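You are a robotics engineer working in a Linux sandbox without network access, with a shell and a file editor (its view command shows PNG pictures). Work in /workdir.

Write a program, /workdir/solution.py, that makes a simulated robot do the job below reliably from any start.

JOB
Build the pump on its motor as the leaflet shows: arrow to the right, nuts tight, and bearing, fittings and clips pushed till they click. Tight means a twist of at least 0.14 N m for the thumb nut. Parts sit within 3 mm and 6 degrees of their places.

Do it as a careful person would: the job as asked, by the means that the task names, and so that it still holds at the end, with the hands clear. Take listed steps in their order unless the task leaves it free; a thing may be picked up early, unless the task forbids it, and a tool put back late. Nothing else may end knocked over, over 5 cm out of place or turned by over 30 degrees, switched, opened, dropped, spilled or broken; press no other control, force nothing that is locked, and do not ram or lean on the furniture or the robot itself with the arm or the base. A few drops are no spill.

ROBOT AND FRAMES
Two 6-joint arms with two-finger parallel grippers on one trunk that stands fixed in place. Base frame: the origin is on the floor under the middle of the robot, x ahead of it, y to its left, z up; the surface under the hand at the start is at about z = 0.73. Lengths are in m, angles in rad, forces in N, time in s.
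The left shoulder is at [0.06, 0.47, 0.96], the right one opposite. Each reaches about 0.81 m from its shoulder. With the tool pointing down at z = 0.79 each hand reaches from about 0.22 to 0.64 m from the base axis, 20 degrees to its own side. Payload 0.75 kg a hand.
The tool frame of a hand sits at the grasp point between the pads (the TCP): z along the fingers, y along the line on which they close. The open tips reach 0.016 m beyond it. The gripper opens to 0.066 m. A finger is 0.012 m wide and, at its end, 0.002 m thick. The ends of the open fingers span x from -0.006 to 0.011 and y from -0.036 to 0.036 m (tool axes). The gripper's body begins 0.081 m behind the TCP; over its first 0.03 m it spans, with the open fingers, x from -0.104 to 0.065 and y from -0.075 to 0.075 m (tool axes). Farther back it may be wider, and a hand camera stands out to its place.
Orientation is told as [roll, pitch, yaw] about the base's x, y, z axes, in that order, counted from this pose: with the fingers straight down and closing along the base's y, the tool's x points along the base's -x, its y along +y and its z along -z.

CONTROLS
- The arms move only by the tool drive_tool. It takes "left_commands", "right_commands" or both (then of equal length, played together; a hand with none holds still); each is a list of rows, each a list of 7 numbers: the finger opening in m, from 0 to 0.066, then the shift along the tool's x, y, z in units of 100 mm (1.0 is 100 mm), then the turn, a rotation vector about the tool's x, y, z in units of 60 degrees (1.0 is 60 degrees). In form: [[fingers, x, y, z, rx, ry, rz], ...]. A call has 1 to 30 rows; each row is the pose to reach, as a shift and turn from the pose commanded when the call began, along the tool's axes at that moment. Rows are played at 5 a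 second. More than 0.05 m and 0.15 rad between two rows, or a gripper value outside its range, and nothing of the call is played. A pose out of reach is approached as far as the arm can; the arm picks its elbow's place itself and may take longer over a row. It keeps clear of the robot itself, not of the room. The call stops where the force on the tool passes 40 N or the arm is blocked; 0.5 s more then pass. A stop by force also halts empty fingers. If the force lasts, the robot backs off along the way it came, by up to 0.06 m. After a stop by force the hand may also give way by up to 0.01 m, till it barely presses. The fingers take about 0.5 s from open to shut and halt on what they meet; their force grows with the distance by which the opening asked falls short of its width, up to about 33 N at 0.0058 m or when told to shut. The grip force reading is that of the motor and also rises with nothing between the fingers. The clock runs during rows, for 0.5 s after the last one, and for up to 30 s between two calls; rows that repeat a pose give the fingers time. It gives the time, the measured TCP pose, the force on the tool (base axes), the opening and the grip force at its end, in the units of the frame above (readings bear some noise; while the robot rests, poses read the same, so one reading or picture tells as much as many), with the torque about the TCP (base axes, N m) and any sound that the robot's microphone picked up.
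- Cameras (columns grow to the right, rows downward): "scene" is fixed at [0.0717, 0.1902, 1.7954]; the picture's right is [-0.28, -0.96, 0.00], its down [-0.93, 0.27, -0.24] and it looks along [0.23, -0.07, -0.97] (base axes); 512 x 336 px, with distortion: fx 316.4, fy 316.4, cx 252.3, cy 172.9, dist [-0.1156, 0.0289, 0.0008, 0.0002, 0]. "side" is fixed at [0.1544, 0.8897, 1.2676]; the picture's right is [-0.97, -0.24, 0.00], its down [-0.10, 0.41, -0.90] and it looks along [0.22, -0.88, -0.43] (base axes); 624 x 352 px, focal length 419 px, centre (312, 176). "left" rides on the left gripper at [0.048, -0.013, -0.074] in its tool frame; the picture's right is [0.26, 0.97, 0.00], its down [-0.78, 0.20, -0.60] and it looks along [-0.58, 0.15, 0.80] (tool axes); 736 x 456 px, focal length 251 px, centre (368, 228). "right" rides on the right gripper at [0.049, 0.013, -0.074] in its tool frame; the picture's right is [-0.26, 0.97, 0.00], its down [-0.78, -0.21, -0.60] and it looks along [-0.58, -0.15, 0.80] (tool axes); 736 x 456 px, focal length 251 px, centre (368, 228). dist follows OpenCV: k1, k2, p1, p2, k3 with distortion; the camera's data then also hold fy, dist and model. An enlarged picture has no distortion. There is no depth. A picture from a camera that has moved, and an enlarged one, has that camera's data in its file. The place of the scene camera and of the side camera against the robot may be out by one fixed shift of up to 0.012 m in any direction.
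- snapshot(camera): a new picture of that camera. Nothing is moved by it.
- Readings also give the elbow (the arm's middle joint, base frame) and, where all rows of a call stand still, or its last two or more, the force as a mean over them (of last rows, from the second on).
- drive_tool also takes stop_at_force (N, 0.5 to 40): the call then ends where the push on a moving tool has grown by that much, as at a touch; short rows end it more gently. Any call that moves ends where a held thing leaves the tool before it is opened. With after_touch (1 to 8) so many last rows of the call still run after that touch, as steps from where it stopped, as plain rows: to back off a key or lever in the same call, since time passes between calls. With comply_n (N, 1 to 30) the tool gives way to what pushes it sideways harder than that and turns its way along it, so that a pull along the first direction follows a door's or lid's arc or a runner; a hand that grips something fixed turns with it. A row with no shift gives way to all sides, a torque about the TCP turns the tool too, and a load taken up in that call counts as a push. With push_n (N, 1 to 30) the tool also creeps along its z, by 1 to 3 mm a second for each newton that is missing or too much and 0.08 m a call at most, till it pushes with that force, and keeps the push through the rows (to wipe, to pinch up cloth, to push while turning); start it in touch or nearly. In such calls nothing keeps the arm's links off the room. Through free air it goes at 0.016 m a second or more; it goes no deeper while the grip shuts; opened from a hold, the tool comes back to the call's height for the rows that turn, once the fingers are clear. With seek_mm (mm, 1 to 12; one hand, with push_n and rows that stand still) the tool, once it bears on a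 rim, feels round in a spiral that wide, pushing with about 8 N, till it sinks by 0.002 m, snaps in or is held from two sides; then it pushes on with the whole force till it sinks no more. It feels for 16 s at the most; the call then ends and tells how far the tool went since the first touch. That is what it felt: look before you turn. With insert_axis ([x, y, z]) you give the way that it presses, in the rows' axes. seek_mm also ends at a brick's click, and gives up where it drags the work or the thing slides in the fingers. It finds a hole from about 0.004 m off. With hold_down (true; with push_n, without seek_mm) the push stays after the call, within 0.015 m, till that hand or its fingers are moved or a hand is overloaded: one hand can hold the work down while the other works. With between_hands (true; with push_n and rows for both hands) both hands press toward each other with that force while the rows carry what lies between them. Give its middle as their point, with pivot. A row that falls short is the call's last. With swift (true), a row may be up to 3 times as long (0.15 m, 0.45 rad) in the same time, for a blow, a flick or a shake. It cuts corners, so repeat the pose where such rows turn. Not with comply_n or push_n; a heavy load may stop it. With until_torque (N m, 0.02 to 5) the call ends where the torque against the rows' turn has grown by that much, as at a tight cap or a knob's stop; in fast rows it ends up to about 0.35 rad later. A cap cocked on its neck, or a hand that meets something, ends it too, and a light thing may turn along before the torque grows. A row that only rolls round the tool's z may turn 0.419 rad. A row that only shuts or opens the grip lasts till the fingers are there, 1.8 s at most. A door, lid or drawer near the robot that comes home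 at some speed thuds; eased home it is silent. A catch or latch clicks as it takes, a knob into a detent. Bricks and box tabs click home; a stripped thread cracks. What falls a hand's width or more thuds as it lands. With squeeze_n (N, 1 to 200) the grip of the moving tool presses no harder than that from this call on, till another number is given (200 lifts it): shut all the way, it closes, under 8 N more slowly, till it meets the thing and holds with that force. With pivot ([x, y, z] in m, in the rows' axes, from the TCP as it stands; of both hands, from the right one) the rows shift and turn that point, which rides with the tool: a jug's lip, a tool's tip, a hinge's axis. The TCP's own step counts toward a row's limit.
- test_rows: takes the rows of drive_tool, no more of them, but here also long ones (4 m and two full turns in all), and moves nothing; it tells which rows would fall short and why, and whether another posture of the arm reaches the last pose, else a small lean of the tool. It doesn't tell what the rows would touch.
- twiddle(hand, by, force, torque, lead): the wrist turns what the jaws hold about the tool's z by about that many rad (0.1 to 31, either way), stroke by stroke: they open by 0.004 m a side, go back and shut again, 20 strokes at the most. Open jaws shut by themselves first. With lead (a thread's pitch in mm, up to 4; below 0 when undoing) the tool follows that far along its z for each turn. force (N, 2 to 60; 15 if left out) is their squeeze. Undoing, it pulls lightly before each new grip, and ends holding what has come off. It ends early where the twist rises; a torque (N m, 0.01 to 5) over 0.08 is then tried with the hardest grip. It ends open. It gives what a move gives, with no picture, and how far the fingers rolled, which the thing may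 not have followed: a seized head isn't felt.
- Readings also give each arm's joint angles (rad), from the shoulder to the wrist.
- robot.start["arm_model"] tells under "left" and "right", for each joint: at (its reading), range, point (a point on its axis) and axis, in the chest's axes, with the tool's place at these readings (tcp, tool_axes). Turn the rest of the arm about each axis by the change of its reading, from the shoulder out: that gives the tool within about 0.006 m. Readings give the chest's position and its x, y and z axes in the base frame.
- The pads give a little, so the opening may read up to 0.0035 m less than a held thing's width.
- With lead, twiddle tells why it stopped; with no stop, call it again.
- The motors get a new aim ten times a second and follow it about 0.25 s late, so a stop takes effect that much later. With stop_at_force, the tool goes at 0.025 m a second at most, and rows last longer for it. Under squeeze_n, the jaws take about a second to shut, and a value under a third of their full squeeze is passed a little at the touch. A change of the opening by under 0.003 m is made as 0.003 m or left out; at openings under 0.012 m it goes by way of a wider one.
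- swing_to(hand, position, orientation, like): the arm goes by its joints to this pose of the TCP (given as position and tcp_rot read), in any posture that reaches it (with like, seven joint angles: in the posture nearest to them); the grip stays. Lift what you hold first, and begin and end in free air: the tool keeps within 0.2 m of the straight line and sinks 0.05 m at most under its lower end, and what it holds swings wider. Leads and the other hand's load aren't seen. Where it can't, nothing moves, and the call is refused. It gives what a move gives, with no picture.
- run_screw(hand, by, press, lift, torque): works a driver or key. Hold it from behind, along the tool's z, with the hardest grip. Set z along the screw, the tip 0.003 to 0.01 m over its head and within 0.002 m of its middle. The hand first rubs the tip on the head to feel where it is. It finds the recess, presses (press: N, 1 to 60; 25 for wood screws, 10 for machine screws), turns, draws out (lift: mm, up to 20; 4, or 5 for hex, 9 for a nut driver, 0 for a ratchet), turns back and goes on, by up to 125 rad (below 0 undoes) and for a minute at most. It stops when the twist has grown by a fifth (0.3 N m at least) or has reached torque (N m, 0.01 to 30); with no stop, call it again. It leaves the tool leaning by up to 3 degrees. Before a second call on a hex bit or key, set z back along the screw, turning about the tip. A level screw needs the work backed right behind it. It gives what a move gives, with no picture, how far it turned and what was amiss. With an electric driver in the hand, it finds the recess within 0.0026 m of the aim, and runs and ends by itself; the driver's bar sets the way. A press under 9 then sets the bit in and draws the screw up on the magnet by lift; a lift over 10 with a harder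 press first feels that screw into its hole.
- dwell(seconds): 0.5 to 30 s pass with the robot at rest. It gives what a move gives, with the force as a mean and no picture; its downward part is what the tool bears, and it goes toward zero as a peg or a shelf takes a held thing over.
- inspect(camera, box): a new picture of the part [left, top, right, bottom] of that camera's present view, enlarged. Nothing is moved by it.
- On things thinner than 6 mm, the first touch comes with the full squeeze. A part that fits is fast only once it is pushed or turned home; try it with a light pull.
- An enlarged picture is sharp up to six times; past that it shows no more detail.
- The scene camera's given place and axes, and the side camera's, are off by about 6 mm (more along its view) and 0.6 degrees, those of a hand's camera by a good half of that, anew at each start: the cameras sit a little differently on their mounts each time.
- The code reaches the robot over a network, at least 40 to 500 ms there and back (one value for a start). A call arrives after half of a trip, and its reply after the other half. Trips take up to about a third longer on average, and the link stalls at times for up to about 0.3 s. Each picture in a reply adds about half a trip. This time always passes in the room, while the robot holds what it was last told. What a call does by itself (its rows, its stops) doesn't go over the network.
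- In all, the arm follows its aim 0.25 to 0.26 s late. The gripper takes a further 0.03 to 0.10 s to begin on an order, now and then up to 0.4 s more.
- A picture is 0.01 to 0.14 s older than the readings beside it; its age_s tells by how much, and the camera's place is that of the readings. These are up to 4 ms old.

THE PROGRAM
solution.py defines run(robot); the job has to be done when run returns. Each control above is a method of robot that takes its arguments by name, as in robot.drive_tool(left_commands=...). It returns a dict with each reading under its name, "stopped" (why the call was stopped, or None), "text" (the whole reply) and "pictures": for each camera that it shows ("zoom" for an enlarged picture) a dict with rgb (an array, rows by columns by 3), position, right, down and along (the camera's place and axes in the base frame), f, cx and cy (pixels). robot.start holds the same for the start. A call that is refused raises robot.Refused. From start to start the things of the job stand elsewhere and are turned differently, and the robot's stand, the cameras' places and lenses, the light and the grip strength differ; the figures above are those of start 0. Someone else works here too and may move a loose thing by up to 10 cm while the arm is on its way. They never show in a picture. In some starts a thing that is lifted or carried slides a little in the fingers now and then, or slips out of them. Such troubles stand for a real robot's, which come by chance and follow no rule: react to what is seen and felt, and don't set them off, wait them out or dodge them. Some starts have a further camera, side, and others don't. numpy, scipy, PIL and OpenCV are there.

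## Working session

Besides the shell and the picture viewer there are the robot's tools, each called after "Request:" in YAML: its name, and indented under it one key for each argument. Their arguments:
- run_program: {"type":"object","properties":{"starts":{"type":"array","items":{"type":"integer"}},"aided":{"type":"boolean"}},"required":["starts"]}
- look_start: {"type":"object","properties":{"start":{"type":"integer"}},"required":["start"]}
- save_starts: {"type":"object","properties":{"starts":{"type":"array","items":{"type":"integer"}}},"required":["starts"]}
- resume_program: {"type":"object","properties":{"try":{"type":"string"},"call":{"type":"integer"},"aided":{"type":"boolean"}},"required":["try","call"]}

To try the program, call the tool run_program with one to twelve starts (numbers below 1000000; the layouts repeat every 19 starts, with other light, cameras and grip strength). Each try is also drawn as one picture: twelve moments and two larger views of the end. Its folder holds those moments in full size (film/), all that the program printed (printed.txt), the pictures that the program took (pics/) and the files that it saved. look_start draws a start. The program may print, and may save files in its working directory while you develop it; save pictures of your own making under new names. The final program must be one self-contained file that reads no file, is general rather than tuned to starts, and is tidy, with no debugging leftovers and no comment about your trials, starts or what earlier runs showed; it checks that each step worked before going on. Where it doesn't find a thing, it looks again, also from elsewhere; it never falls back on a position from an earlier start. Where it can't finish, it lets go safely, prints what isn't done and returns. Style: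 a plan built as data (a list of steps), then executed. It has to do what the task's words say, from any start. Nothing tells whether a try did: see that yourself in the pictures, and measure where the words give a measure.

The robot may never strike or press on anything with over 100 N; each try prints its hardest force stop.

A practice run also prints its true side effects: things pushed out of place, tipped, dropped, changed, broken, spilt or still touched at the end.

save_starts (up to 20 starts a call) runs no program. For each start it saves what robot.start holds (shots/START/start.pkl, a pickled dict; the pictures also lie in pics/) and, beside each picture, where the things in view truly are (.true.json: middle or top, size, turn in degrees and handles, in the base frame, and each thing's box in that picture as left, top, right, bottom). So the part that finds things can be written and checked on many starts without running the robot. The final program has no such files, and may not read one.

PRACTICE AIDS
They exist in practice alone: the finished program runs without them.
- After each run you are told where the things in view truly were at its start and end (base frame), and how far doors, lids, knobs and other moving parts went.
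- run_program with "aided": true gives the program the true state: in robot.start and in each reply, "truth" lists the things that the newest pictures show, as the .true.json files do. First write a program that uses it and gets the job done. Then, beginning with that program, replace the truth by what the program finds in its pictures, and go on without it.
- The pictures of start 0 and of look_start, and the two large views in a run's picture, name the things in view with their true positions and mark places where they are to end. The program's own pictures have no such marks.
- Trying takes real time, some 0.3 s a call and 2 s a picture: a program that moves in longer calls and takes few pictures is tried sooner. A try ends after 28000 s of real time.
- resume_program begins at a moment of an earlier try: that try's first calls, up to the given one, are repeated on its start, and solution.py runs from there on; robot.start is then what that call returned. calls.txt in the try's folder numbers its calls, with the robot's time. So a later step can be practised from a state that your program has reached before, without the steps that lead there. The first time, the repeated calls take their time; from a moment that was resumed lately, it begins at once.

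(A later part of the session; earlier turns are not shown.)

```bash
cd /workdir; cat src/a_head.py src/b_geom.py src/c_shape.py src/d_view.py
```

```text
"""Builds the quad pump on its motor.

The arms' readings are too rough for the fits of the job, so every grasp and every joint is
steered by sight: edge models of the parts are fitted to the hand cameras' pictures.
"""
import itertools

import cv2
import numpy as np
from scipy.spatial import ConvexHull, cKDTree
from scipy.spatial.transform import Rotation

MM = 0.001
DEG = np.pi / 180
X, Y, Z = np.eye(3)
HANDS = ("left", "right")
TABLE = 0.73
MOTOR_FOOT = TABLE + 0.002


class Setback(Exception):
    """Something didn't go as meant; the step may be tried again."""

    weight = 1


class Impasse(Setback):
    """A setback that trying again will hardly mend."""

    weight = 3
# ---------------------------------------------------------------- frames


def unit(v):
    v = np.asarray(v, float)
    return v / np.maximum(np.linalg.norm(v, axis=-1, keepdims=True), 1e-12)


def norm(v):
    return float(np.linalg.norm(v))


def wrap(angle):
    return (angle + np.pi) % (2 * np.pi) - np.pi


def rot(vector):
    return cv2.Rodrigues(np.asarray(vector, float))[0]


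def rotvec(matrix):
    return Rotation.from_matrix(matrix[:3, :3]).as_rotvec()


def frame(rotation=None, origin=(0, 0, 0)):
    pose = np.eye(4)
    if rotation is not None:
        pose[:3, :3] = rotation[:3, :3]
    pose[:3, 3] = origin
    return pose


def shift(x=0.0, y=0.0, z=0.0):
    return frame(None, (x, y, z))


def turn(vector):
    return frame(rot(vector))


def inv(pose):
    return frame(pose[:3, :3].T, -pose[:3, :3].T @ pose[:3, 3])


def apply(pose, points):
    return np.asarray(points, float) @ pose[:3, :3].T + pose[:3, 3]


def moved(pose, step):
    """The pose shifted by step[:3] and turned about its origin by step[3:], in the outer axes."""
    step = np.concatenate([step, np.zeros(6 - len(step))])
    return frame(rot(step[3:]) @ pose[:3, :3], pose[:3, 3] + step[:3])


def gap(pose, start):
    """The step that moves start to pose."""
    return np.concatenate([pose[:3, 3] - start[:3, 3], rotvec(pose[:3, :3] @ start[:3, :3].T)])


def blend(start, end, share):
    return moved(start, share * gap(end, start))


def align(a, b):
    """The smallest turn that takes direction a to direction b."""
    axis = np.cross(a, b)
    if norm(axis) < 1e-9 and np.dot(a, b) < 0:
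        return rot(np.pi * unit(np.cross(a, X if abs(a[0]) < 0.9 * norm(a) else Y)))
    return rot(unit(axis) * np.arctan2(norm(axis), np.dot(a, b)))


def angle_between(a, b):
    return float(np.arctan2(norm(np.cross(a, b)), np.dot(a, b)))


def heading(v):
    return float(np.arctan2(v[1], v[0]))


def cross_matrix(v):
    return np.array([[0, -v[2], v[1]], [v[2], 0, -v[0]], [-v[1], v[0], 0]])


def spread(shifts, turns, axes=None, lever=None):
    """Covariance of a step, from deviations along the given axes; the turns act through a lever."""
    sigma = np.concatenate([np.broadcast_to(shifts, 3), np.broadcast_to(turns, 3)])
    root = np.diag(sigma)
    if axes is not None:
        root = np.kron(np.eye(2), axes[:3, :3]) @ root
    if lever is not None:
        root[:3] -= cross_matrix(lever) @ root[3:]
    return root @ root.T
# ---------------------------------------------------------------- edge models


def circle(radius, count, centre=(0, 0), phase=0.0):
    angle = phase + np.arange(count) * 2 * np.pi / count
    return np.column_stack([np.cos(angle), np.sin(angle)]) * radius + centre


def corners(half):
    return [(half, half), (-half, half), (-half, -half), (half, -half)]


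class Shape:
    """Sharp edges, round outlines and convex solids of a thing. Built in mm, kept in m."""

    def __init__(self):
        self.points, self.tangents = np.zeros((0, 3)), np.zeros((0, 3))
        self.cones, self.balls, self.solids, self.hulls = [], [], [], []

    def edge(self, points, tangents):
        self.points = np.vstack([self.points, np.asarray(points) * MM])
        self.tangents = np.vstack([self.tangents, unit(tangents)])
        return self

    def line(self, a, b):
        a, b = np.asarray(a, float), np.asarray(b, float)
        count = max(2, int(norm(b - a) / 0.9 + 0.37))
        share = (np.arange(count)[:, None] + 1) / (count + 1)
        return self.edge(a + share * (b - a), np.tile(b - a, (count, 1)))

    def loop(self, polygon, z):
        for a, b in zip(polygon, [*polygon[1:], polygon[0]]):
            self.line((*a, z), (*b, z))
        return self

    def ring(self, radius, z, centre=(0, 0), keep=None):
        rim = circle(1.0, max(16, 4 * int(radius * 1.8 + 0.37)), phase=0.05)
        rim = rim if keep is None else rim[keep(rim)]
        return self.edge(np.column_stack([rim * radius + centre, np.full(len(rim), z)]),
                         np.column_stack([-rim[:, 1], rim[:, 0], np.zeros(len(rim))]))

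    def solid(self, points):
        points = np.asarray(points, float) * MM
        planes = ConvexHull(points).equations
        self.solids.append(planes[np.unique(planes.round(5), axis=0, return_index=True)[1]])
        self.hulls.append(points)
        return self

    def block(self, polygon, low, high):
        return self.solid([(*p, z) for p in polygon for z in (low, high)])

    def prism(self, polygon, low, high):
        for p in polygon:
            self.line((*p, low), (*p, high))
        return self.loop(polygon, low).loop(polygon, high).block(polygon, low, high)

    def flank(self, r0, z0, r1, z1, centre=(0, 0)):
        self.cones.append((shift(*np.multiply((*centre, z0), MM)), r0 * MM, r1 * MM, (z1 - z0) * MM))
        return self

    def drum(self, r0, z0, r1, z1, centre=(0, 0), rims=(True, True)):
        ends = ((r0, z0), (r1, z1))
        for (r, z), drawn in zip(ends, rims):
            if drawn:
                self.ring(r, z, centre)
        sides = 12 if r0 < 3 else 24
        self.solid([(*p, z) for r, z in ends for p in circle(r, sides, centre)])
        return self.flank(r0, z0, r1, z1, centre)

    def ball(self, radius, centre):
        self.balls.append((np.multiply(centre, MM), radius * MM))
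        return self

    def slab(self, half, radius, low, high, rims=(True, True)):
        """A square plate with round corners."""
        inner = half - radius
        for z in itertools.compress((low, high), rims):
            for s in (-half, half):
                self.line((-inner, s, z), (inner, s, z)).line((s, -inner, z), (s, inner, z))
            for c in corners(inner):
                self.ring(radius, z, c, lambda rim: np.all(rim * c > 0, axis=1))
        for c in corners(inner):
            self.flank(radius, low, radius, high, c)
        return self.block([p for c in corners(inner) for p in circle(radius, 12, c)], low, high)

    def add(self, other, pose=np.eye(4), edges=True):
        if edges:
            self.points = np.vstack([self.points, apply(pose, other.points)])
            self.tangents = np.vstack([self.tangents, other.tangents @ pose[:3, :3].T])
            self.cones += [(pose @ cone[0], *cone[1:]) for cone in other.cones]
            self.balls += [(apply(pose, centre), radius) for centre, radius in other.balls]
        self.solids += [planes @ inv(pose) for planes in other.solids]
        self.hulls += [apply(pose, hull) for hull in other.hulls]
        return self

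    def outline(self, eye):
        """Points and tangents of the edges and of the round outlines as they lie for this eye."""
        points, tangents = [self.points], [self.tangents]
        for pose, r0, r1, length in self.cones:
            local = apply(inv(pose), eye)
            cosine = (r0 - (r0 - r1) / length * local[2]) / max(norm(local[:2]), 1e-9)
            count = max(1, int(length / 0.9 / MM + 0.37))
            share = (np.arange(count)[:, None] + 0.5) / count
            for side in (-1, 1):
                angle = heading(local) + side * np.arccos(np.clip(cosine, -1, 1))
                out = np.array([np.cos(angle), np.sin(angle), 0]) * (abs(cosine) < 0.95)
                along = (r1 - r0) * out + length * Z
                points.append(apply(pose, r0 * out + share * along))
                tangents.append(np.tile(pose[:3, :3] @ unit(along), (count, 1)))
        for centre, radius in self.balls:
            axes, rim = align(Z, eye - centre)[:, :2], circle(1.0, 20)
            points.append(centre + radius * rim @ axes.T)
            tangents.append(rim[:, ::-1] * (-1, 1) @ axes.T)
        return np.vstack(points), np.vstack(tangents)

    def hides(self, points, eye, grown):
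        """Which of the points lie behind or in a solid that is grown by so much."""
        hidden = np.zeros(len(points), bool)
        rays = eye - points
        for planes, hull in zip(self.solids, self.hulls):
            centre = hull.mean(axis=0)
            size = np.linalg.norm(hull - centre, axis=1).max() + 2 * abs(grown)
            near = np.flatnonzero(~hidden & (np.linalg.norm(np.cross(centre - points, unit(rays)), axis=1) < size))
            rate = rays[near] @ planes[:, :3].T + 1e-12
            meet = (grown - planes[:, 3] - points[near] @ planes[:, :3].T) / rate
            enter = np.where(rate < 0, meet, 0).max(axis=1, initial=0)
            leave = np.where(rate > 0, meet, 1).min(axis=1, initial=1)
            hidden[near] = enter < leave
        return hidden

    def clearance(self, points):
        """About how far the nearest of the points is from the solids."""
        return min(float((p[:, :3] @ points.T + p[:, 3:]).max(axis=0).min(initial=1)) for p in self.solids)

    def vertices(self):
        return np.vstack(self.hulls)

    def cloud(self, spacing):
        """Points spread over the solids' faces, corners first."""
        points = list(self.hulls)
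        for hull in self.hulls:
            for triangle in hull[ConvexHull(hull).simplices]:
                count = int(np.ptp(triangle, axis=0).max() / spacing * 1.5) + 1
                a, b = np.triu_indices(count + 1)
                points.append(np.column_stack([a, b - a, count - b]) @ triangle / count)
        points = np.vstack(points)
        return points[np.unique(np.floor(points / spacing) @ (1, 2 ** 12, 2 ** 24), return_index=True)[1]]
# ---------------------------------------------------------------- pictures and model fitting

BINS = 12


class View:
    """A picture without distortion, and its camera's pose in some frame."""

    def __init__(self, picture, pose=None):
        self.rgb = np.asarray(picture["rgb"])
        self.f, self.centre = picture["f"], np.array([picture["cx"], picture["cy"]]) - 0.5
        self.size = np.array(self.rgb.shape[1::-1])
        axes = np.array([picture["right"], picture["down"], picture["along"]]).T
        self.pose = frame(Rotation.from_matrix(axes).as_matrix(), picture["position"]) if pose is None else pose
        self.cache = {}

    def placed(self, pose):
        view = object.__new__(View)
        view.__dict__.update(self.__dict__, pose=pose)
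        return view

    def project(self, points):
        local = apply(inv(self.pose), points)
        depth = np.maximum(local[..., 2:], 1e-4)
        return self.centre + self.f * local[..., :2] / depth, depth[..., 0]

    def rays(self, pixels):
        flat = (np.asarray(pixels, float) - self.centre) / self.f
        return np.concatenate([flat, np.ones_like(flat[..., :1])], axis=-1) @ self.pose[:3, :3].T

    def on_plane(self, pixels, z):
        rays = self.rays(pixels)
        return self.pose[:3, 3] + rays * (z - self.pose[2, 3]) / np.minimum(rays[..., 2:], -1e-6)

    def holds(self, pixels, border=3):
        return np.all((pixels > border) & (pixels < self.size - 1 - border), axis=-1)

    def smooth(self):
        if "smooth" not in self.cache:
            self.cache["smooth"] = cv2.GaussianBlur(self.rgb.astype(np.float32), (0, 0), 1.0)
        return self.cache["smooth"]

    def colours(self, points):
        return sample(self.smooth(), self.project(points)[0][None])[0]

    def slopes(self):
        """The picture's slopes along columns and rows, in units of its grain."""
        if "slopes" not in self.cache:
            mix = np.array([[1, 1, 1], [1.5, -1.5, 0], [0.75, 0.75, -1.5]], np.float32)
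            image = np.sqrt(self.smooth() + 12) @ mix.T
            pair = [cv2.Sobel(image, cv2.CV_32F, *order, ksize=3) for order in ((1, 0), (0, 1))]
            grain = np.quantile(np.sqrt((pair[0] ** 2 + pair[1] ** 2).sum(axis=2))[::3, ::3], 0.4)
            self.cache["slopes"] = [slope / max(float(grain), 0.4) for slope in pair]
        return self.cache["slopes"]

    def responses(self, cell):
        """For each direction a coarse map of how clearly an edge runs across it nearby."""
        if cell not in self.cache:
            gx, gy = self.slopes()
            xx, yy, xy = (cv2.blur((a * b).sum(axis=2), (3, 3)) for a, b in ((gx, gx), (gy, gy), (gx, gy)))
            strength = np.sqrt(np.hypot(xx - yy, 2 * xy))
            clear = (strength ** 2 / (strength ** 2 + 16)).astype(np.float32)
            direction = 0.5 * np.arctan2(2 * xy, xx - yy)
            maps = []
            for k in range(BINS):
                facing = np.clip((np.cos(2 * (direction - k * np.pi / BINS)) - 0.7) / 0.25, 0, 1)
                near = cv2.dilate((clear * facing).astype(np.float32), np.ones((cell | 1, cell | 1)))
                near = cv2.GaussianBlur(near, (0, 0), 0.45 * cell)
                maps.append(near[cell // 2::cell, cell // 2::cell])
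            maps = np.array(maps)
            self.cache[cell] = maps - 0.5 * cv2.blur(maps.mean(axis=0), (5, 5))
        return self.cache[cell]


def sample(image, pixels):
    return cv2.remap(image, pixels.astype(np.float32), None, cv2.INTER_LINEAR, borderMode=cv2.BORDER_REPLICATE)


class Trace:
    """The model's edge points that a view should show, and the picture's edges beside them."""

    def __init__(self, shape, pose, view, blockers=None, spacing=5, border=4):
        eye = view.pose[:3, 3]
        own_eye = apply(inv(pose), eye)
        points, tangents = shape.outline(own_eye)
        pixels, depth = view.project(apply(pose, points))
        along = view.project(apply(pose, points + 1e-4 * tangents))[0] - pixels
        length = np.linalg.norm(along, axis=1) * depth / view.f / 1e-4
        index = np.flatnonzero(view.holds(pixels, border) & (depth > 0.01) & (length > 0.15))
        index = index[~shape.hides(points[index], own_eye, -0.06 * MM)]
        if blockers is not None:
            index = index[~blockers.hides(apply(pose, points[index]), eye, 0.8 * MM)]
        cells = np.floor(pixels[index] / spacing) @ (1, 4096)
        index = index[np.sort(np.unique(cells, return_index=True)[1])]
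        self.view, self.index, self.points = view, index, points[index]
        self.pixels, self.normals = pixels[index], unit(along[index])[:, ::-1] * (1, -1)
        self.offsets = self.strengths = np.zeros((0, 1))

    def search(self, reach):
        if not len(self.points):
            return self
        steps = np.arange(-reach - 1, reach + 2)
        nx, ny = self.normals.T[:, :, None, None]
        line = self.pixels[:, None] + steps[:, None] * self.normals[:, None]
        beside = self.normals[:, None, ::-1] * (1, -1)
        gx, gy = (sum(sample(g, line + k * beside) for k in (-2, 0, 2)) / 3 for g in self.view.slopes())
        across = np.linalg.norm(gx * nx + gy * ny, axis=2)
        askew = np.linalg.norm(gx * ny - gy * nx, axis=2)
        before, here, after = across[:, :-2], across[:, 1:-1], across[:, 2:]
        peak = (here >= before) & (here > after) & (here > 1.7) & (askew[:, 1:-1] < 0.5 * here + 0.4)
        strength = np.where(peak & self.view.holds(line[:, 1:-1], 1), here, 0)
        fine = steps[1:-1] + 0.5 * (before - after) / np.minimum(before - 2 * here + after, -1e-6)
        best = np.argsort(-strength, axis=1)[:, :4]
        self.strengths = np.take_along_axis(strength, best, axis=1)
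        self.offsets = np.take_along_axis(fine, best, axis=1)
        return self

    def misses(self, pose, scale):
        """For each point the distance in pixels to its likeliest edge, and that edge's weight."""
        pixels = self.view.project(apply(pose, self.points))[0]
        miss = self.offsets - ((pixels - self.pixels) * self.normals).sum(axis=1, keepdims=True)
        clear = self.strengths ** 2 / (self.strengths ** 2 + 9)
        rank = self.strengths / (self.strengths.max(axis=1, keepdims=True) + 1e-9)
        weight = clear * rank ** 0.3 * np.exp(-0.5 * np.minimum(miss / scale, 30) ** 2)
        best = np.arange(len(miss)), weight.argmax(axis=1)
        return miss[best], weight[best]

    def jacobian(self, pose):
        view, points = self.view, apply(pose, self.points)
        local = apply(inv(view.pose), points)
        slope = np.column_stack([self.normals, -(self.normals * local[:, :2]).sum(axis=1) / local[:, 2]])
        slope = view.f / local[:, 2:] * slope @ view.pose[:3, :3].T
        return np.hstack([slope, np.cross(points - pose[:3, 3], slope)])


class Fit:
    """A model's pose, drawn onto the pictures' edges from a guess and held by a prior."""

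    def __init__(self, shape, views, guess, prior, cov, blockers=None, reaches=(10, 5, 3)):
        self.pose, hold = guess, np.linalg.inv(cov)
        for reach in reaches:
            self.traces = [Trace(shape, self.pose, v, blockers).search(reach) for v in views]
            traces = [t for t in self.traces if len(t.points)]
            for scale in np.geomspace(0.6 * reach, max(0.25 * reach, 1.0), 5):
                info, pull = hold.copy(), hold @ gap(prior, self.pose)
                for trace in traces:
                    miss, weight = trace.misses(self.pose, scale)
                    rows = trace.jacobian(self.pose)
                    weighted = rows.T * weight / (2.0 * scale) ** 2
                    info += weighted @ rows
                    pull += weighted @ miss
                self.pose = moved(self.pose, np.linalg.solve(info, pull))
        weights = np.concatenate([t.misses(self.pose, 1.5)[1] for t in traces] + [np.zeros(0)])
        off = gap(self.pose, prior)
        self.cov, self.count = np.linalg.inv(info), len(weights)
        self.support = float(weights.sum() / (len(weights) + 8))
        self.surprise = float(np.sqrt(off @ hold @ off))
        self.merit = self.support - 0.004 * self.surprise ** 2


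def slides(shape, pose, view, reach, blockers=None, cell=4, count=3):
    """The best places for the model when it slides across the picture, as (score, pose)."""
    trace = Trace(shape, pose, view, blockers, spacing=2 * cell, border=-reach // 2)
    if len(trace.points) < 6:
        return []
    span = int(reach / cell) + 1
    pad = 2 * span + 2
    maps = np.pad(view.responses(cell), ((0, 0), (pad, pad), (pad, pad)), constant_values=0.1)
    bins = np.round(np.arctan2(*trace.normals.T[::-1]) * BINS / np.pi).astype(int) % BINS
    cells = np.round((trace.pixels - cell // 2) / cell).astype(int) + pad - span
    score = sum(maps[k, v:v + 2 * span + 1, u:u + 2 * span + 1] for k, (u, v) in zip(bins, cells))
    score = (score / (len(bins) + 4)).astype(np.float32)
    peaks = np.argwhere(score >= cv2.dilate(score, np.ones((5, 5))))
    middle, depth = view.project(apply(pose, trace.points.mean(axis=0)))
    found = []
    for v, u in sorted(peaks, key=lambda p: -score[tuple(p)])[:count]:
        slide = view.rays(middle + (np.array([u, v]) - span) * cell) - view.rays(middle)
        found.append((float(score[v, u]), moved(pose, slide * depth)))
    return found


def locate(shape, views, guesses, cov, reach, blockers=None, tries=4, prior=None, cell=4, reaches=(16, 10, 5, 3)):
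    """The best fit of the model within about `reach` metres of one of the guesses."""
    view, starts = views[0], []
    for guess in guesses:
        pixels = int(min(reach * view.f / view.project(guess[:3, 3])[1], 300)) + 4
        starts += [(*found, guess) for found in slides(shape, guess, view, pixels, blockers, cell)]
    starts.sort(key=lambda start: -start[0])
    starts = [s for s in starts[:tries] if s[0] > 0.7 * starts[0][0]] or [(0, guesses[0], guesses[0])]
    fits = [Fit(shape, views, pose, guess if prior is None else prior, cov, blockers, reaches)
            for _, pose, guess in starts]
    return max(fits, key=lambda fit: fit.merit)
```

```bash
cd /workdir; cat src/e_models.py src/f_kin.py src/f_parts.py
```

```text
# ---------------------------------------------------------------- the gripper, the motor and the parts

TIP = np.array([2.4, 0.0, 16.0]) * MM
WIDEST = 0.066
STUDS, STUD_TOP = corners(22), 0.1667
BORES = circle(16, 4)


def box(x0, x1, y0, y1):
    return [(x0, y0), (x1, y0), (x1, y1), (x0, y1)]


def finger(side):
    """One shut finger in the tool's frame: a wedge with a window, on its carriage."""
    def spot(x, z, outer=False):
        return x, side * (min(2.1 + 0.43 * (16 - z), 25) if outer else 0.14 + 0.1 * (16 - z)), z
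    tip, root = [(-2.7, 16), (7.4, 16)], [(-18.1, -28), (15.8, -28)]
    shape = Shape().line(spot(*tip[0]), spot(*tip[1])).line(spot(*tip[1], True), spot(*root[1], True))
    for a, b in [*zip(tip, root), ((1.1, -1.9), (-8.0, -28)), ((1.1, -1.9), (6.3, -28))]:
        shape.line(spot(*a), spot(*b))
    heel = [(-18.1, -28), (16, -29), (26, -36), (30, -45), (27, -53), (-24, -46), (-22, -55)]
    for outline in (tip + root, heel, box(-19, 20, -76, -50)):
        shape.solid([spot(*corner, outer) for corner in outline for outer in (False, True)])
    return shape


FINGERS = {side: finger(side) for side in (-1, 1)}
PALM = (Shape().block(box(-21, 22, -75, 75), -106, -74).block(box(-35, 35, -38, 38), -235, -100)
        .block(box(-106, -30, -28, 28), -140, -92).block(box(22, 67, -27, 27), -112, -62))


def fingers(opening):
    return Shape().add(FINGERS[-1], shift(y=-opening / 2)).add(FINGERS[1], shift(y=opening / 2))


def motor_shape():
    shape = Shape().prism(box(-55, 55, -62, 62), 0, 8).drum(38, 8, 38, 32)
    shape.drum(29.5, 32, 29.5, 85, rims=(True, False)).slab(29, 5, 85, 90)
    shape.drum(4, 90, 4, 100.2, rims=(False, True)).ring(3.2, 101)
    for stud in STUDS:
        shape.drum(2.3, 90, 2.3, 164.4, stud, rims=(False, False)).ball(2.3, (*stud, 164.4))
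    for screw in box(-45, 45, -52, 52):
        shape.ring(4.5, 9, screw)
    return shape


def plate_shape(low, high, rings=()):
    shape = Shape().slab(29, 5.1, low, high)
    for radius, centres in [(3.1, STUDS), *rings]:
        for centre in centres:
            shape.ring(radius, high, centre)
    return shape


def bearing_shape():
    shape = Shape().drum(14.5, 0, 14.5, 13.5).drum(14.5, 13.5, 13.8, 14, rims=(False, False))
    for radius in (13.2, 10.2, 8.95, 4.2):
        shape.ring(radius, 14)
    return shape


def cartridge_shape():
    shape = Shape().drum(4.5, 0, 6, 1.5, rims=(True, False)).drum(6, 1.5, 6, 16.4)
    return shape.drum(6, 16.4, 5.4, 17, rims=(False, False)).drum(4.7, 17, 3.9, 18)


def cover_shape():
    arrow = [(19.2, 0), (3.7, 9.3), (3.7, 3.2), (-17.5, 3.2), (-17.5, -3.2), (3.7, -3.2), (3.7, -9.3)]
    shape = plate_shape(0, 30).loop(arrow, 30)
    port = Shape().drum(9, 29, 9, 37, rims=(True, False)).drum(11.5, 37, 11.5, 40).ring(6.6, 40)
    for side in (-1, 1):
        shape.add(port, frame(rot(side * 90 * DEG * Y), (0, 0, 15 * MM)))
    return shape


def nut_shape():
    return Shape().drum(7, 0, 7, 5).drum(10, 5, 10, 14).ring(2.84, 14)


def fitting_shape():
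    shape = Shape().drum(4.7, 0, 6.2, 1.5).drum(6.2, 1.5, 6.2, 10, rims=(False, True))
    shape.ring(6.3, 3.9).ring(6.3, 5.8).drum(11.1, 10, 11.1, 13).drum(9, 13, 9, 18)
    shape.prism(circle(13.86, 6, phase=30 * DEG), 18, 30).drum(6.1, 30, 6.1, 37)
    return shape.drum(6.9, 37, 6, 44).drum(6.9, 44, 6, 51).drum(6.4, 51, 4.9, 54)


def clip_shape():
    flat = Shape().prism(box(-14, 14, 21.6, 34), -6.5, 6.5)
    for low, high in ((3.6, 6.5), (-6.5, -3.6)):
        flat.prism(box(-14, 14, 18, 21.6), low, high)
        for s in (-1, 1):
            flat.prism([(14 * s, 0), (14 * s, 18), (9.6 * s, 18), (9.6 * s, 2.8), (11.6 * s, 0)], low, high)
    return Shape().add(flat, turn(90 * DEG * X))


def holder_shape():
    shape = Shape().prism(corners(52), 0, 6)
    for nest in corners(26):
        shape.drum(9, 6, 9, 10, nest).ring(6.6, 10, nest)
    return shape


MOTOR = motor_shape()
MOTOR_CLOUD = MOTOR.cloud(0.003)
LEAFLET_HALF, LEAFLET_SLOPE = 0.212, np.array([0.5, 0.0, 0.866])
LEAFLET = Shape().solid([(x, y, z) for x, z in ((0, 0), (152, 263), (170, 0)) for y in (-212, 212)])
BASE_PLATE = Shape().block(box(-300, 178, -602, 602), 778, 838)
# ---------------------------------------------------------------- arm geometry

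JOINTS = [0, 1, 3, 4, 5, 6]
FINGERS_DOWN = np.diag([-1.0, 1.0, -1.0])


class Linkage:
    """Waist, shoulder, elbow and a spherical wrist, from the robot's own account of them."""

    def __init__(self, model, chest):
        self.zero, self.limits, points, axes = (np.array(model[key], float)[JOINTS]
                                                for key in ("at", "range", "point", "axis"))
        self.points, self.axes = points + chest, unit(axes)
        tool_axes = Rotation.from_matrix(np.transpose(model["tool_axes"])).as_matrix()
        self.tool = frame(tool_axes, np.add(model["tcp"], chest))
        straight_wrist = self.zero * (1, 1, 1, 0, 0, 0)
        self.tool, self.points, self.axes = self.forward(straight_wrist)
        self.zero = straight_wrist
        self.shoulder = self.points[1]
        self.upper, self.fore = self.points[2] - self.shoulder, self.points[4] - self.points[2]
        self.length = norm(self.upper) + norm(self.fore)
        self.wrist_in_tool = apply(inv(self.tool), self.points[4])

    def forward(self, angles):
        """The tool's pose, and a point and the direction of each joint's axis."""
        chain, points, axes = np.eye(4), [], []
        for point, axis, angle in zip(self.points, self.axes, angles - self.zero):
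            points.append(apply(chain, point))
            axes.append(chain[:3, :3] @ axis)
            spin = rot(axis * angle)
            chain = chain @ frame(spin, point - spin @ point)
        return chain @ self.tool, np.array(points), np.array(axes)

    def jacobian(self, angles):
        tool, points, axes = self.forward(angles)
        return np.hstack([np.cross(axes, tool[:3, 3] - points), axes]).T

    def slack(self, poses):
        """How much farther the wrist could go from the shoulder."""
        wrist = poses[..., :3, :3] @ self.wrist_in_tool + poses[..., :3, 3]
        return self.length - np.linalg.norm(wrist - self.shoulder, axis=-1)

    def solve(self, poses):
        """Joint angles for each pose, with the elbow up; not a number where it is out of reach."""
        def about(axis, a, b):
            return np.arctan2(np.cross(a, b) @ axis, (a * b).sum(axis=-1) - (a @ axis) * (b @ axis))

        def spin(axis, angle):
            cross, angle = cross_matrix(axis), np.asarray(angle)[..., None, None]
            return np.eye(3) + np.sin(angle) * cross + (1 - np.cos(angle)) * (cross @ cross)
        reach = poses[..., :3, :3] @ self.wrist_in_tool + poses[..., :3, 3] - self.shoulder
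        cosine = ((reach ** 2).sum(axis=-1) - self.upper @ self.upper - self.fore @ self.fore) / (
            2 * norm(self.upper) * norm(self.fore))
        waist_axis, pitch_axis, elbow_axis, roll_axis, bend_axis, spin_axis = self.axes
        elbow = np.arccos(np.where(np.abs(cosine) < 1, cosine, np.nan)) - about(elbow_axis, self.upper, self.fore)
        waist = about(waist_axis, self.upper + self.fore, reach)
        pitch = about(pitch_axis, self.upper + spin(elbow_axis, elbow) @ self.fore,
                      (spin(waist_axis, -waist) @ reach[..., None])[..., 0])
        arm = spin(waist_axis, waist) @ spin(pitch_axis, pitch) @ spin(elbow_axis, elbow)
        basis = np.column_stack([roll_axis, bend_axis, np.cross(roll_axis, bend_axis)])
        rest = basis.T @ np.swapaxes(arm, -1, -2) @ poses[..., :3, :3] @ self.tool[:3, :3].T @ basis
        wrist = (np.arctan2(rest[..., 1, 0], -rest[..., 2, 0]), np.arccos(np.clip(rest[..., 0, 0], -1, 1)),
                 np.arctan2(rest[..., 0, 1], rest[..., 0, 2]) * np.sign(spin_axis @ roll_axis))
        return self.zero + np.stack([waist, pitch, elbow, *wrist], axis=-1)
# ---------------------------------------------------------------- kinds of things

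ROUND = 24


def spins(count):
    return np.array([turn(2 * np.pi * k / count * Z) for k in range(count)])


def hoop(radius, z, count=16):
    return np.column_stack([circle(radius, count), np.full(count, z)]) * MM


class Mark:
    """A patch of colour that tells a thing from itself turned round, and the mix of channels that shows it."""

    def __init__(self, marked, plain, mix, reverse):
        self.patches, self.mix, self.reverse = (marked, plain), mix, reverse

    def evidence(self, shape, pose, view, blockers):
        eye, tones = view.pose[:3, 3], []
        for patch in self.patches:
            points = apply(pose, patch[~shape.hides(patch, apply(inv(pose), eye), -0.06 * MM)])
            points = points[~blockers.hides(points, eye, 0.8 * MM) & view.holds(view.project(points)[0])]
            if len(points) < 3:
                return 0.0
            tones.append(np.median(np.log(view.colours(points) + 6) @ self.mix))
        return tones[0] - tones[1] - 0.5


WINGS = np.array([(x, s * y, 30) for x, y in ((5, 4.5), (5, 6.5), (7, 5), (9, 4.6)) for s in (-1, 1)]) * MM
ARROW = Mark(WINGS, WINGS * (-1, 1, 1), (0, 3, 0), turn(np.pi * Z))
BLACK_END = Mark(np.vstack([hoop(2.5, 18), hoop(4.3, 17.5)]), np.vstack([hoop(6, z) for z in (4, 9, 14)]),
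                 (-1.6, 1.6, 0), shift(z=0.018) @ turn(np.pi * X))


class Kind:
    """A model with its tints against the wood, its symmetry about z, the sides that it may lie on, and the
    pinches by which it is held and pushed."""

    def __init__(self, name, shape, tints, folds, downs, pinches=(), pushes=(), mass=0.01, squash=None, mark=None):
        self.name, self.shape, self.tints, self.folds = name, shape, np.reshape(tints, (-1, 2)), folds
        self.mass, self.squash, self.mark = mass, squash, mark
        self.vertices, self.cloud = shape.vertices(), shape.cloud(0.003)
        self.middle = (self.vertices.min(axis=0) + self.vertices.max(axis=0)) / 2
        self.radius = np.linalg.norm(self.vertices - self.middle, axis=1).max()
        self.rests = [self.rest(down) for down in downs]
        self.grasps = [Grasp(pinch, lean, way) for pinch in pinches for lean in np.arange(-180, 180, 7.5) * DEG
                       for way in ((1, -1) if folds % 2 or pinch.line[2] else (1,))]
        self.pushes = [Grasp(pinch, lean, push=True) for pinch in pushes for lean in np.arange(-60, 61, 7.5) * DEG]

    def rest(self, down):
        """The pose on a level surface through the origin, with that side down and the middle over it."""
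        pose = frame(align(down, -Z))
        return moved(pose, -np.append(apply(pose, self.middle)[:2], apply(pose, self.vertices)[:, 2].min()))

    def yaws(self, rest):
        """The distinct ways to turn the resting thing about the vertical."""
        count = 24 // self.folds if abs(rest[2, 2]) > 0.9 else 24
        return spins(24)[:count]

    def settled(self, pose, ground):
        """The resting pose nearest to this one, on a surface of that height."""
        rest = max(self.rests, key=lambda rest: self.likeness(rest, pose))
        twin = max(spins(self.folds), key=lambda twin: (rest @ twin)[2, :3] @ pose[2, :3])
        level = frame(align(pose[:3, :3] @ (rest @ twin)[2, :3], Z) @ pose[:3, :3])
        return moved(level, np.append((apply(pose, self.middle) - apply(level, self.middle))[:2], ground + rest[2, 3]))

    def twin(self, pose, like):
        """The pose, turned within the kind's symmetry to be as near as can be to another."""
        relative = pose[:3, :3].T @ like[:3, :3]
        angle = np.arctan2(relative[1, 0] - relative[0, 1], relative[0, 0] + relative[1, 1])
        pitch = 2 * np.pi / self.folds
        return pose @ turn((angle if self.folds == ROUND else round(angle / pitch) * pitch) * Z)

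    def likeness(self, rest, pose):
        return ((rest @ spins(self.folds))[:, 2, :3] @ pose[2, :3]).max()

    def is_reversed(self, pose, view, blockers):
        if not self.mark:
            return False
        own, other = (self.mark.evidence(self.shape, p, view, blockers) for p in (pose, pose @ self.mark.reverse))
        log("   mark", self.name, round(own, 2), round(other, 2))
        return other > own + 0.2

    def resembles(self, tint):
        return any(norm(tint - own) < 0.2 + 0.35 * norm(own) for own in self.tints)


class Pinch:
    """Where the fingertips go on a part, their closing line and their opening (in mm), what that costs, and how
    much more if the part is to be seated so."""

    def __init__(self, point, line, width, cost=0.0, clumsy=0.0):
        self.point, self.line, self.width = np.multiply(point, MM), unit(line), width * MM
        self.cost, self.clumsy = cost, clumsy


class Grasp:
    """A pinch at a lean: the part's pose in the tool's frame."""

    def __init__(self, pinch, lean, way=1, push=False):
        self.tip = TIP + push * np.sign(lean) * 0.005 * X
        axes = align(Y, way * pinch.line) @ rot(-lean * Y) @ FINGERS_DOWN
        self.pose = inv(frame(axes, pinch.point - axes @ self.tip))
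        self.width, self.cost, self.clumsy, self.lean = pinch.width, pinch.cost + 3 * push * lean ** 2, pinch.clumsy, lean


class Thing:
    """A thing and its pose: in the base frame on the table, in the motor's frame on the pump, and in the
    tool's frame, with its width between the fingers, in a hand."""

    def __init__(self, kind, pose, width=None):
        self.kind, self.pose, self.width, self.cost = kind, pose, width, 0
        self.anchor = None

    def middle(self):
        return apply(self.pose, self.kind.middle)


GREY, BRASS = (-0.16, 0.23), (0.08, -0.42)
BEARING = Kind("bearing", bearing_shape(), [(0.03, 0.06), (0.15, -0.12)], ROUND, [-Z],
               [Pinch(5 * Z, X, 29), Pinch(7 * Z, X, 29, 0.2)], [Pinch(17 * Z, X, 12)], mass=0.04)
HOUSING = Kind("bearing housing", plate_shape(0, 22, [(17.2, [(0, 0)])]), GREY, 4, [-Z], [Pinch(9 * Z, X, 58)],
               [Pinch(25 * Z, X, 44)], mass=0.08)
DIAPHRAGM = Kind("diaphragm", plate_shape(7, 11, [(6.56, BORES), (8.63, BORES)]).drum(10, 0, 10, 7), (0.17, -0.34),
                 4, [-Z], [Pinch(6 * Z, X, 58)], [Pinch(14 * Z, X + Y, 10)], squash=0.0015)
VALVE_PLATE = Kind("valve plate", plate_shape(0, 12, [(6.32, BORES)]), GREY, 4, [-Z],
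                   [Pinch(4.5 * Z, X, 58), Pinch(6.5 * Z, X, 58, 0.2)], [Pinch(15 * Z, X + Y, 10)], mass=0.04)
CARTRIDGE = Kind("cartridge", cartridge_shape(), (0.45, 0.05), ROUND, [-Z, X], [Pinch(12 * Z, X, 12)],
                 [Pinch(21 * Z, X, 2)], mark=BLACK_END)
COVER = Kind("cover", cover_shape(), GREY, 1, [-Z],
             [Pinch(14 * Z, Y, 58), Pinch((0, 17, 20), X, 58, 3), Pinch((0, -17, 20), X, 58, 3)],
             [Pinch(33 * Z, X, 10), Pinch(33 * Z, Y, 10)], mass=0.08, mark=ARROW)
KNURL = Pinch(7.5 * Z, X, 20)
NUT = Kind("thumb nut", nut_shape(), BRASS, ROUND, [-Z], [KNURL], mass=0.02)
FITTING = Kind("fitting", fitting_shape(), GREY, 6, [X], [Pinch(24 * Z, X, 24)], [Pinch(33 * Z, X, 12)])
CLIP = Kind("clip", clip_shape(), (-0.64, 0.77), 2, [Y, -Z],
            [Pinch(27 * Z, X, 28, clumsy=6), Pinch(26 * Z, Y, 13), Pinch(29 * Z, Y, 13, 0.4),
             Pinch((11.5, 0, 17), Z, 34, 1.5, np.inf)], [Pinch(37 * Z, X, 17)])
HOLDER = Kind("holder", holder_shape(), (-0.33, 0.42), 4, [-Z])
KINDS = (BEARING, HOUSING, DIAPHRAGM, VALVE_PLATE, CARTRIDGE, COVER, NUT, FITTING, CLIP, HOLDER)
```

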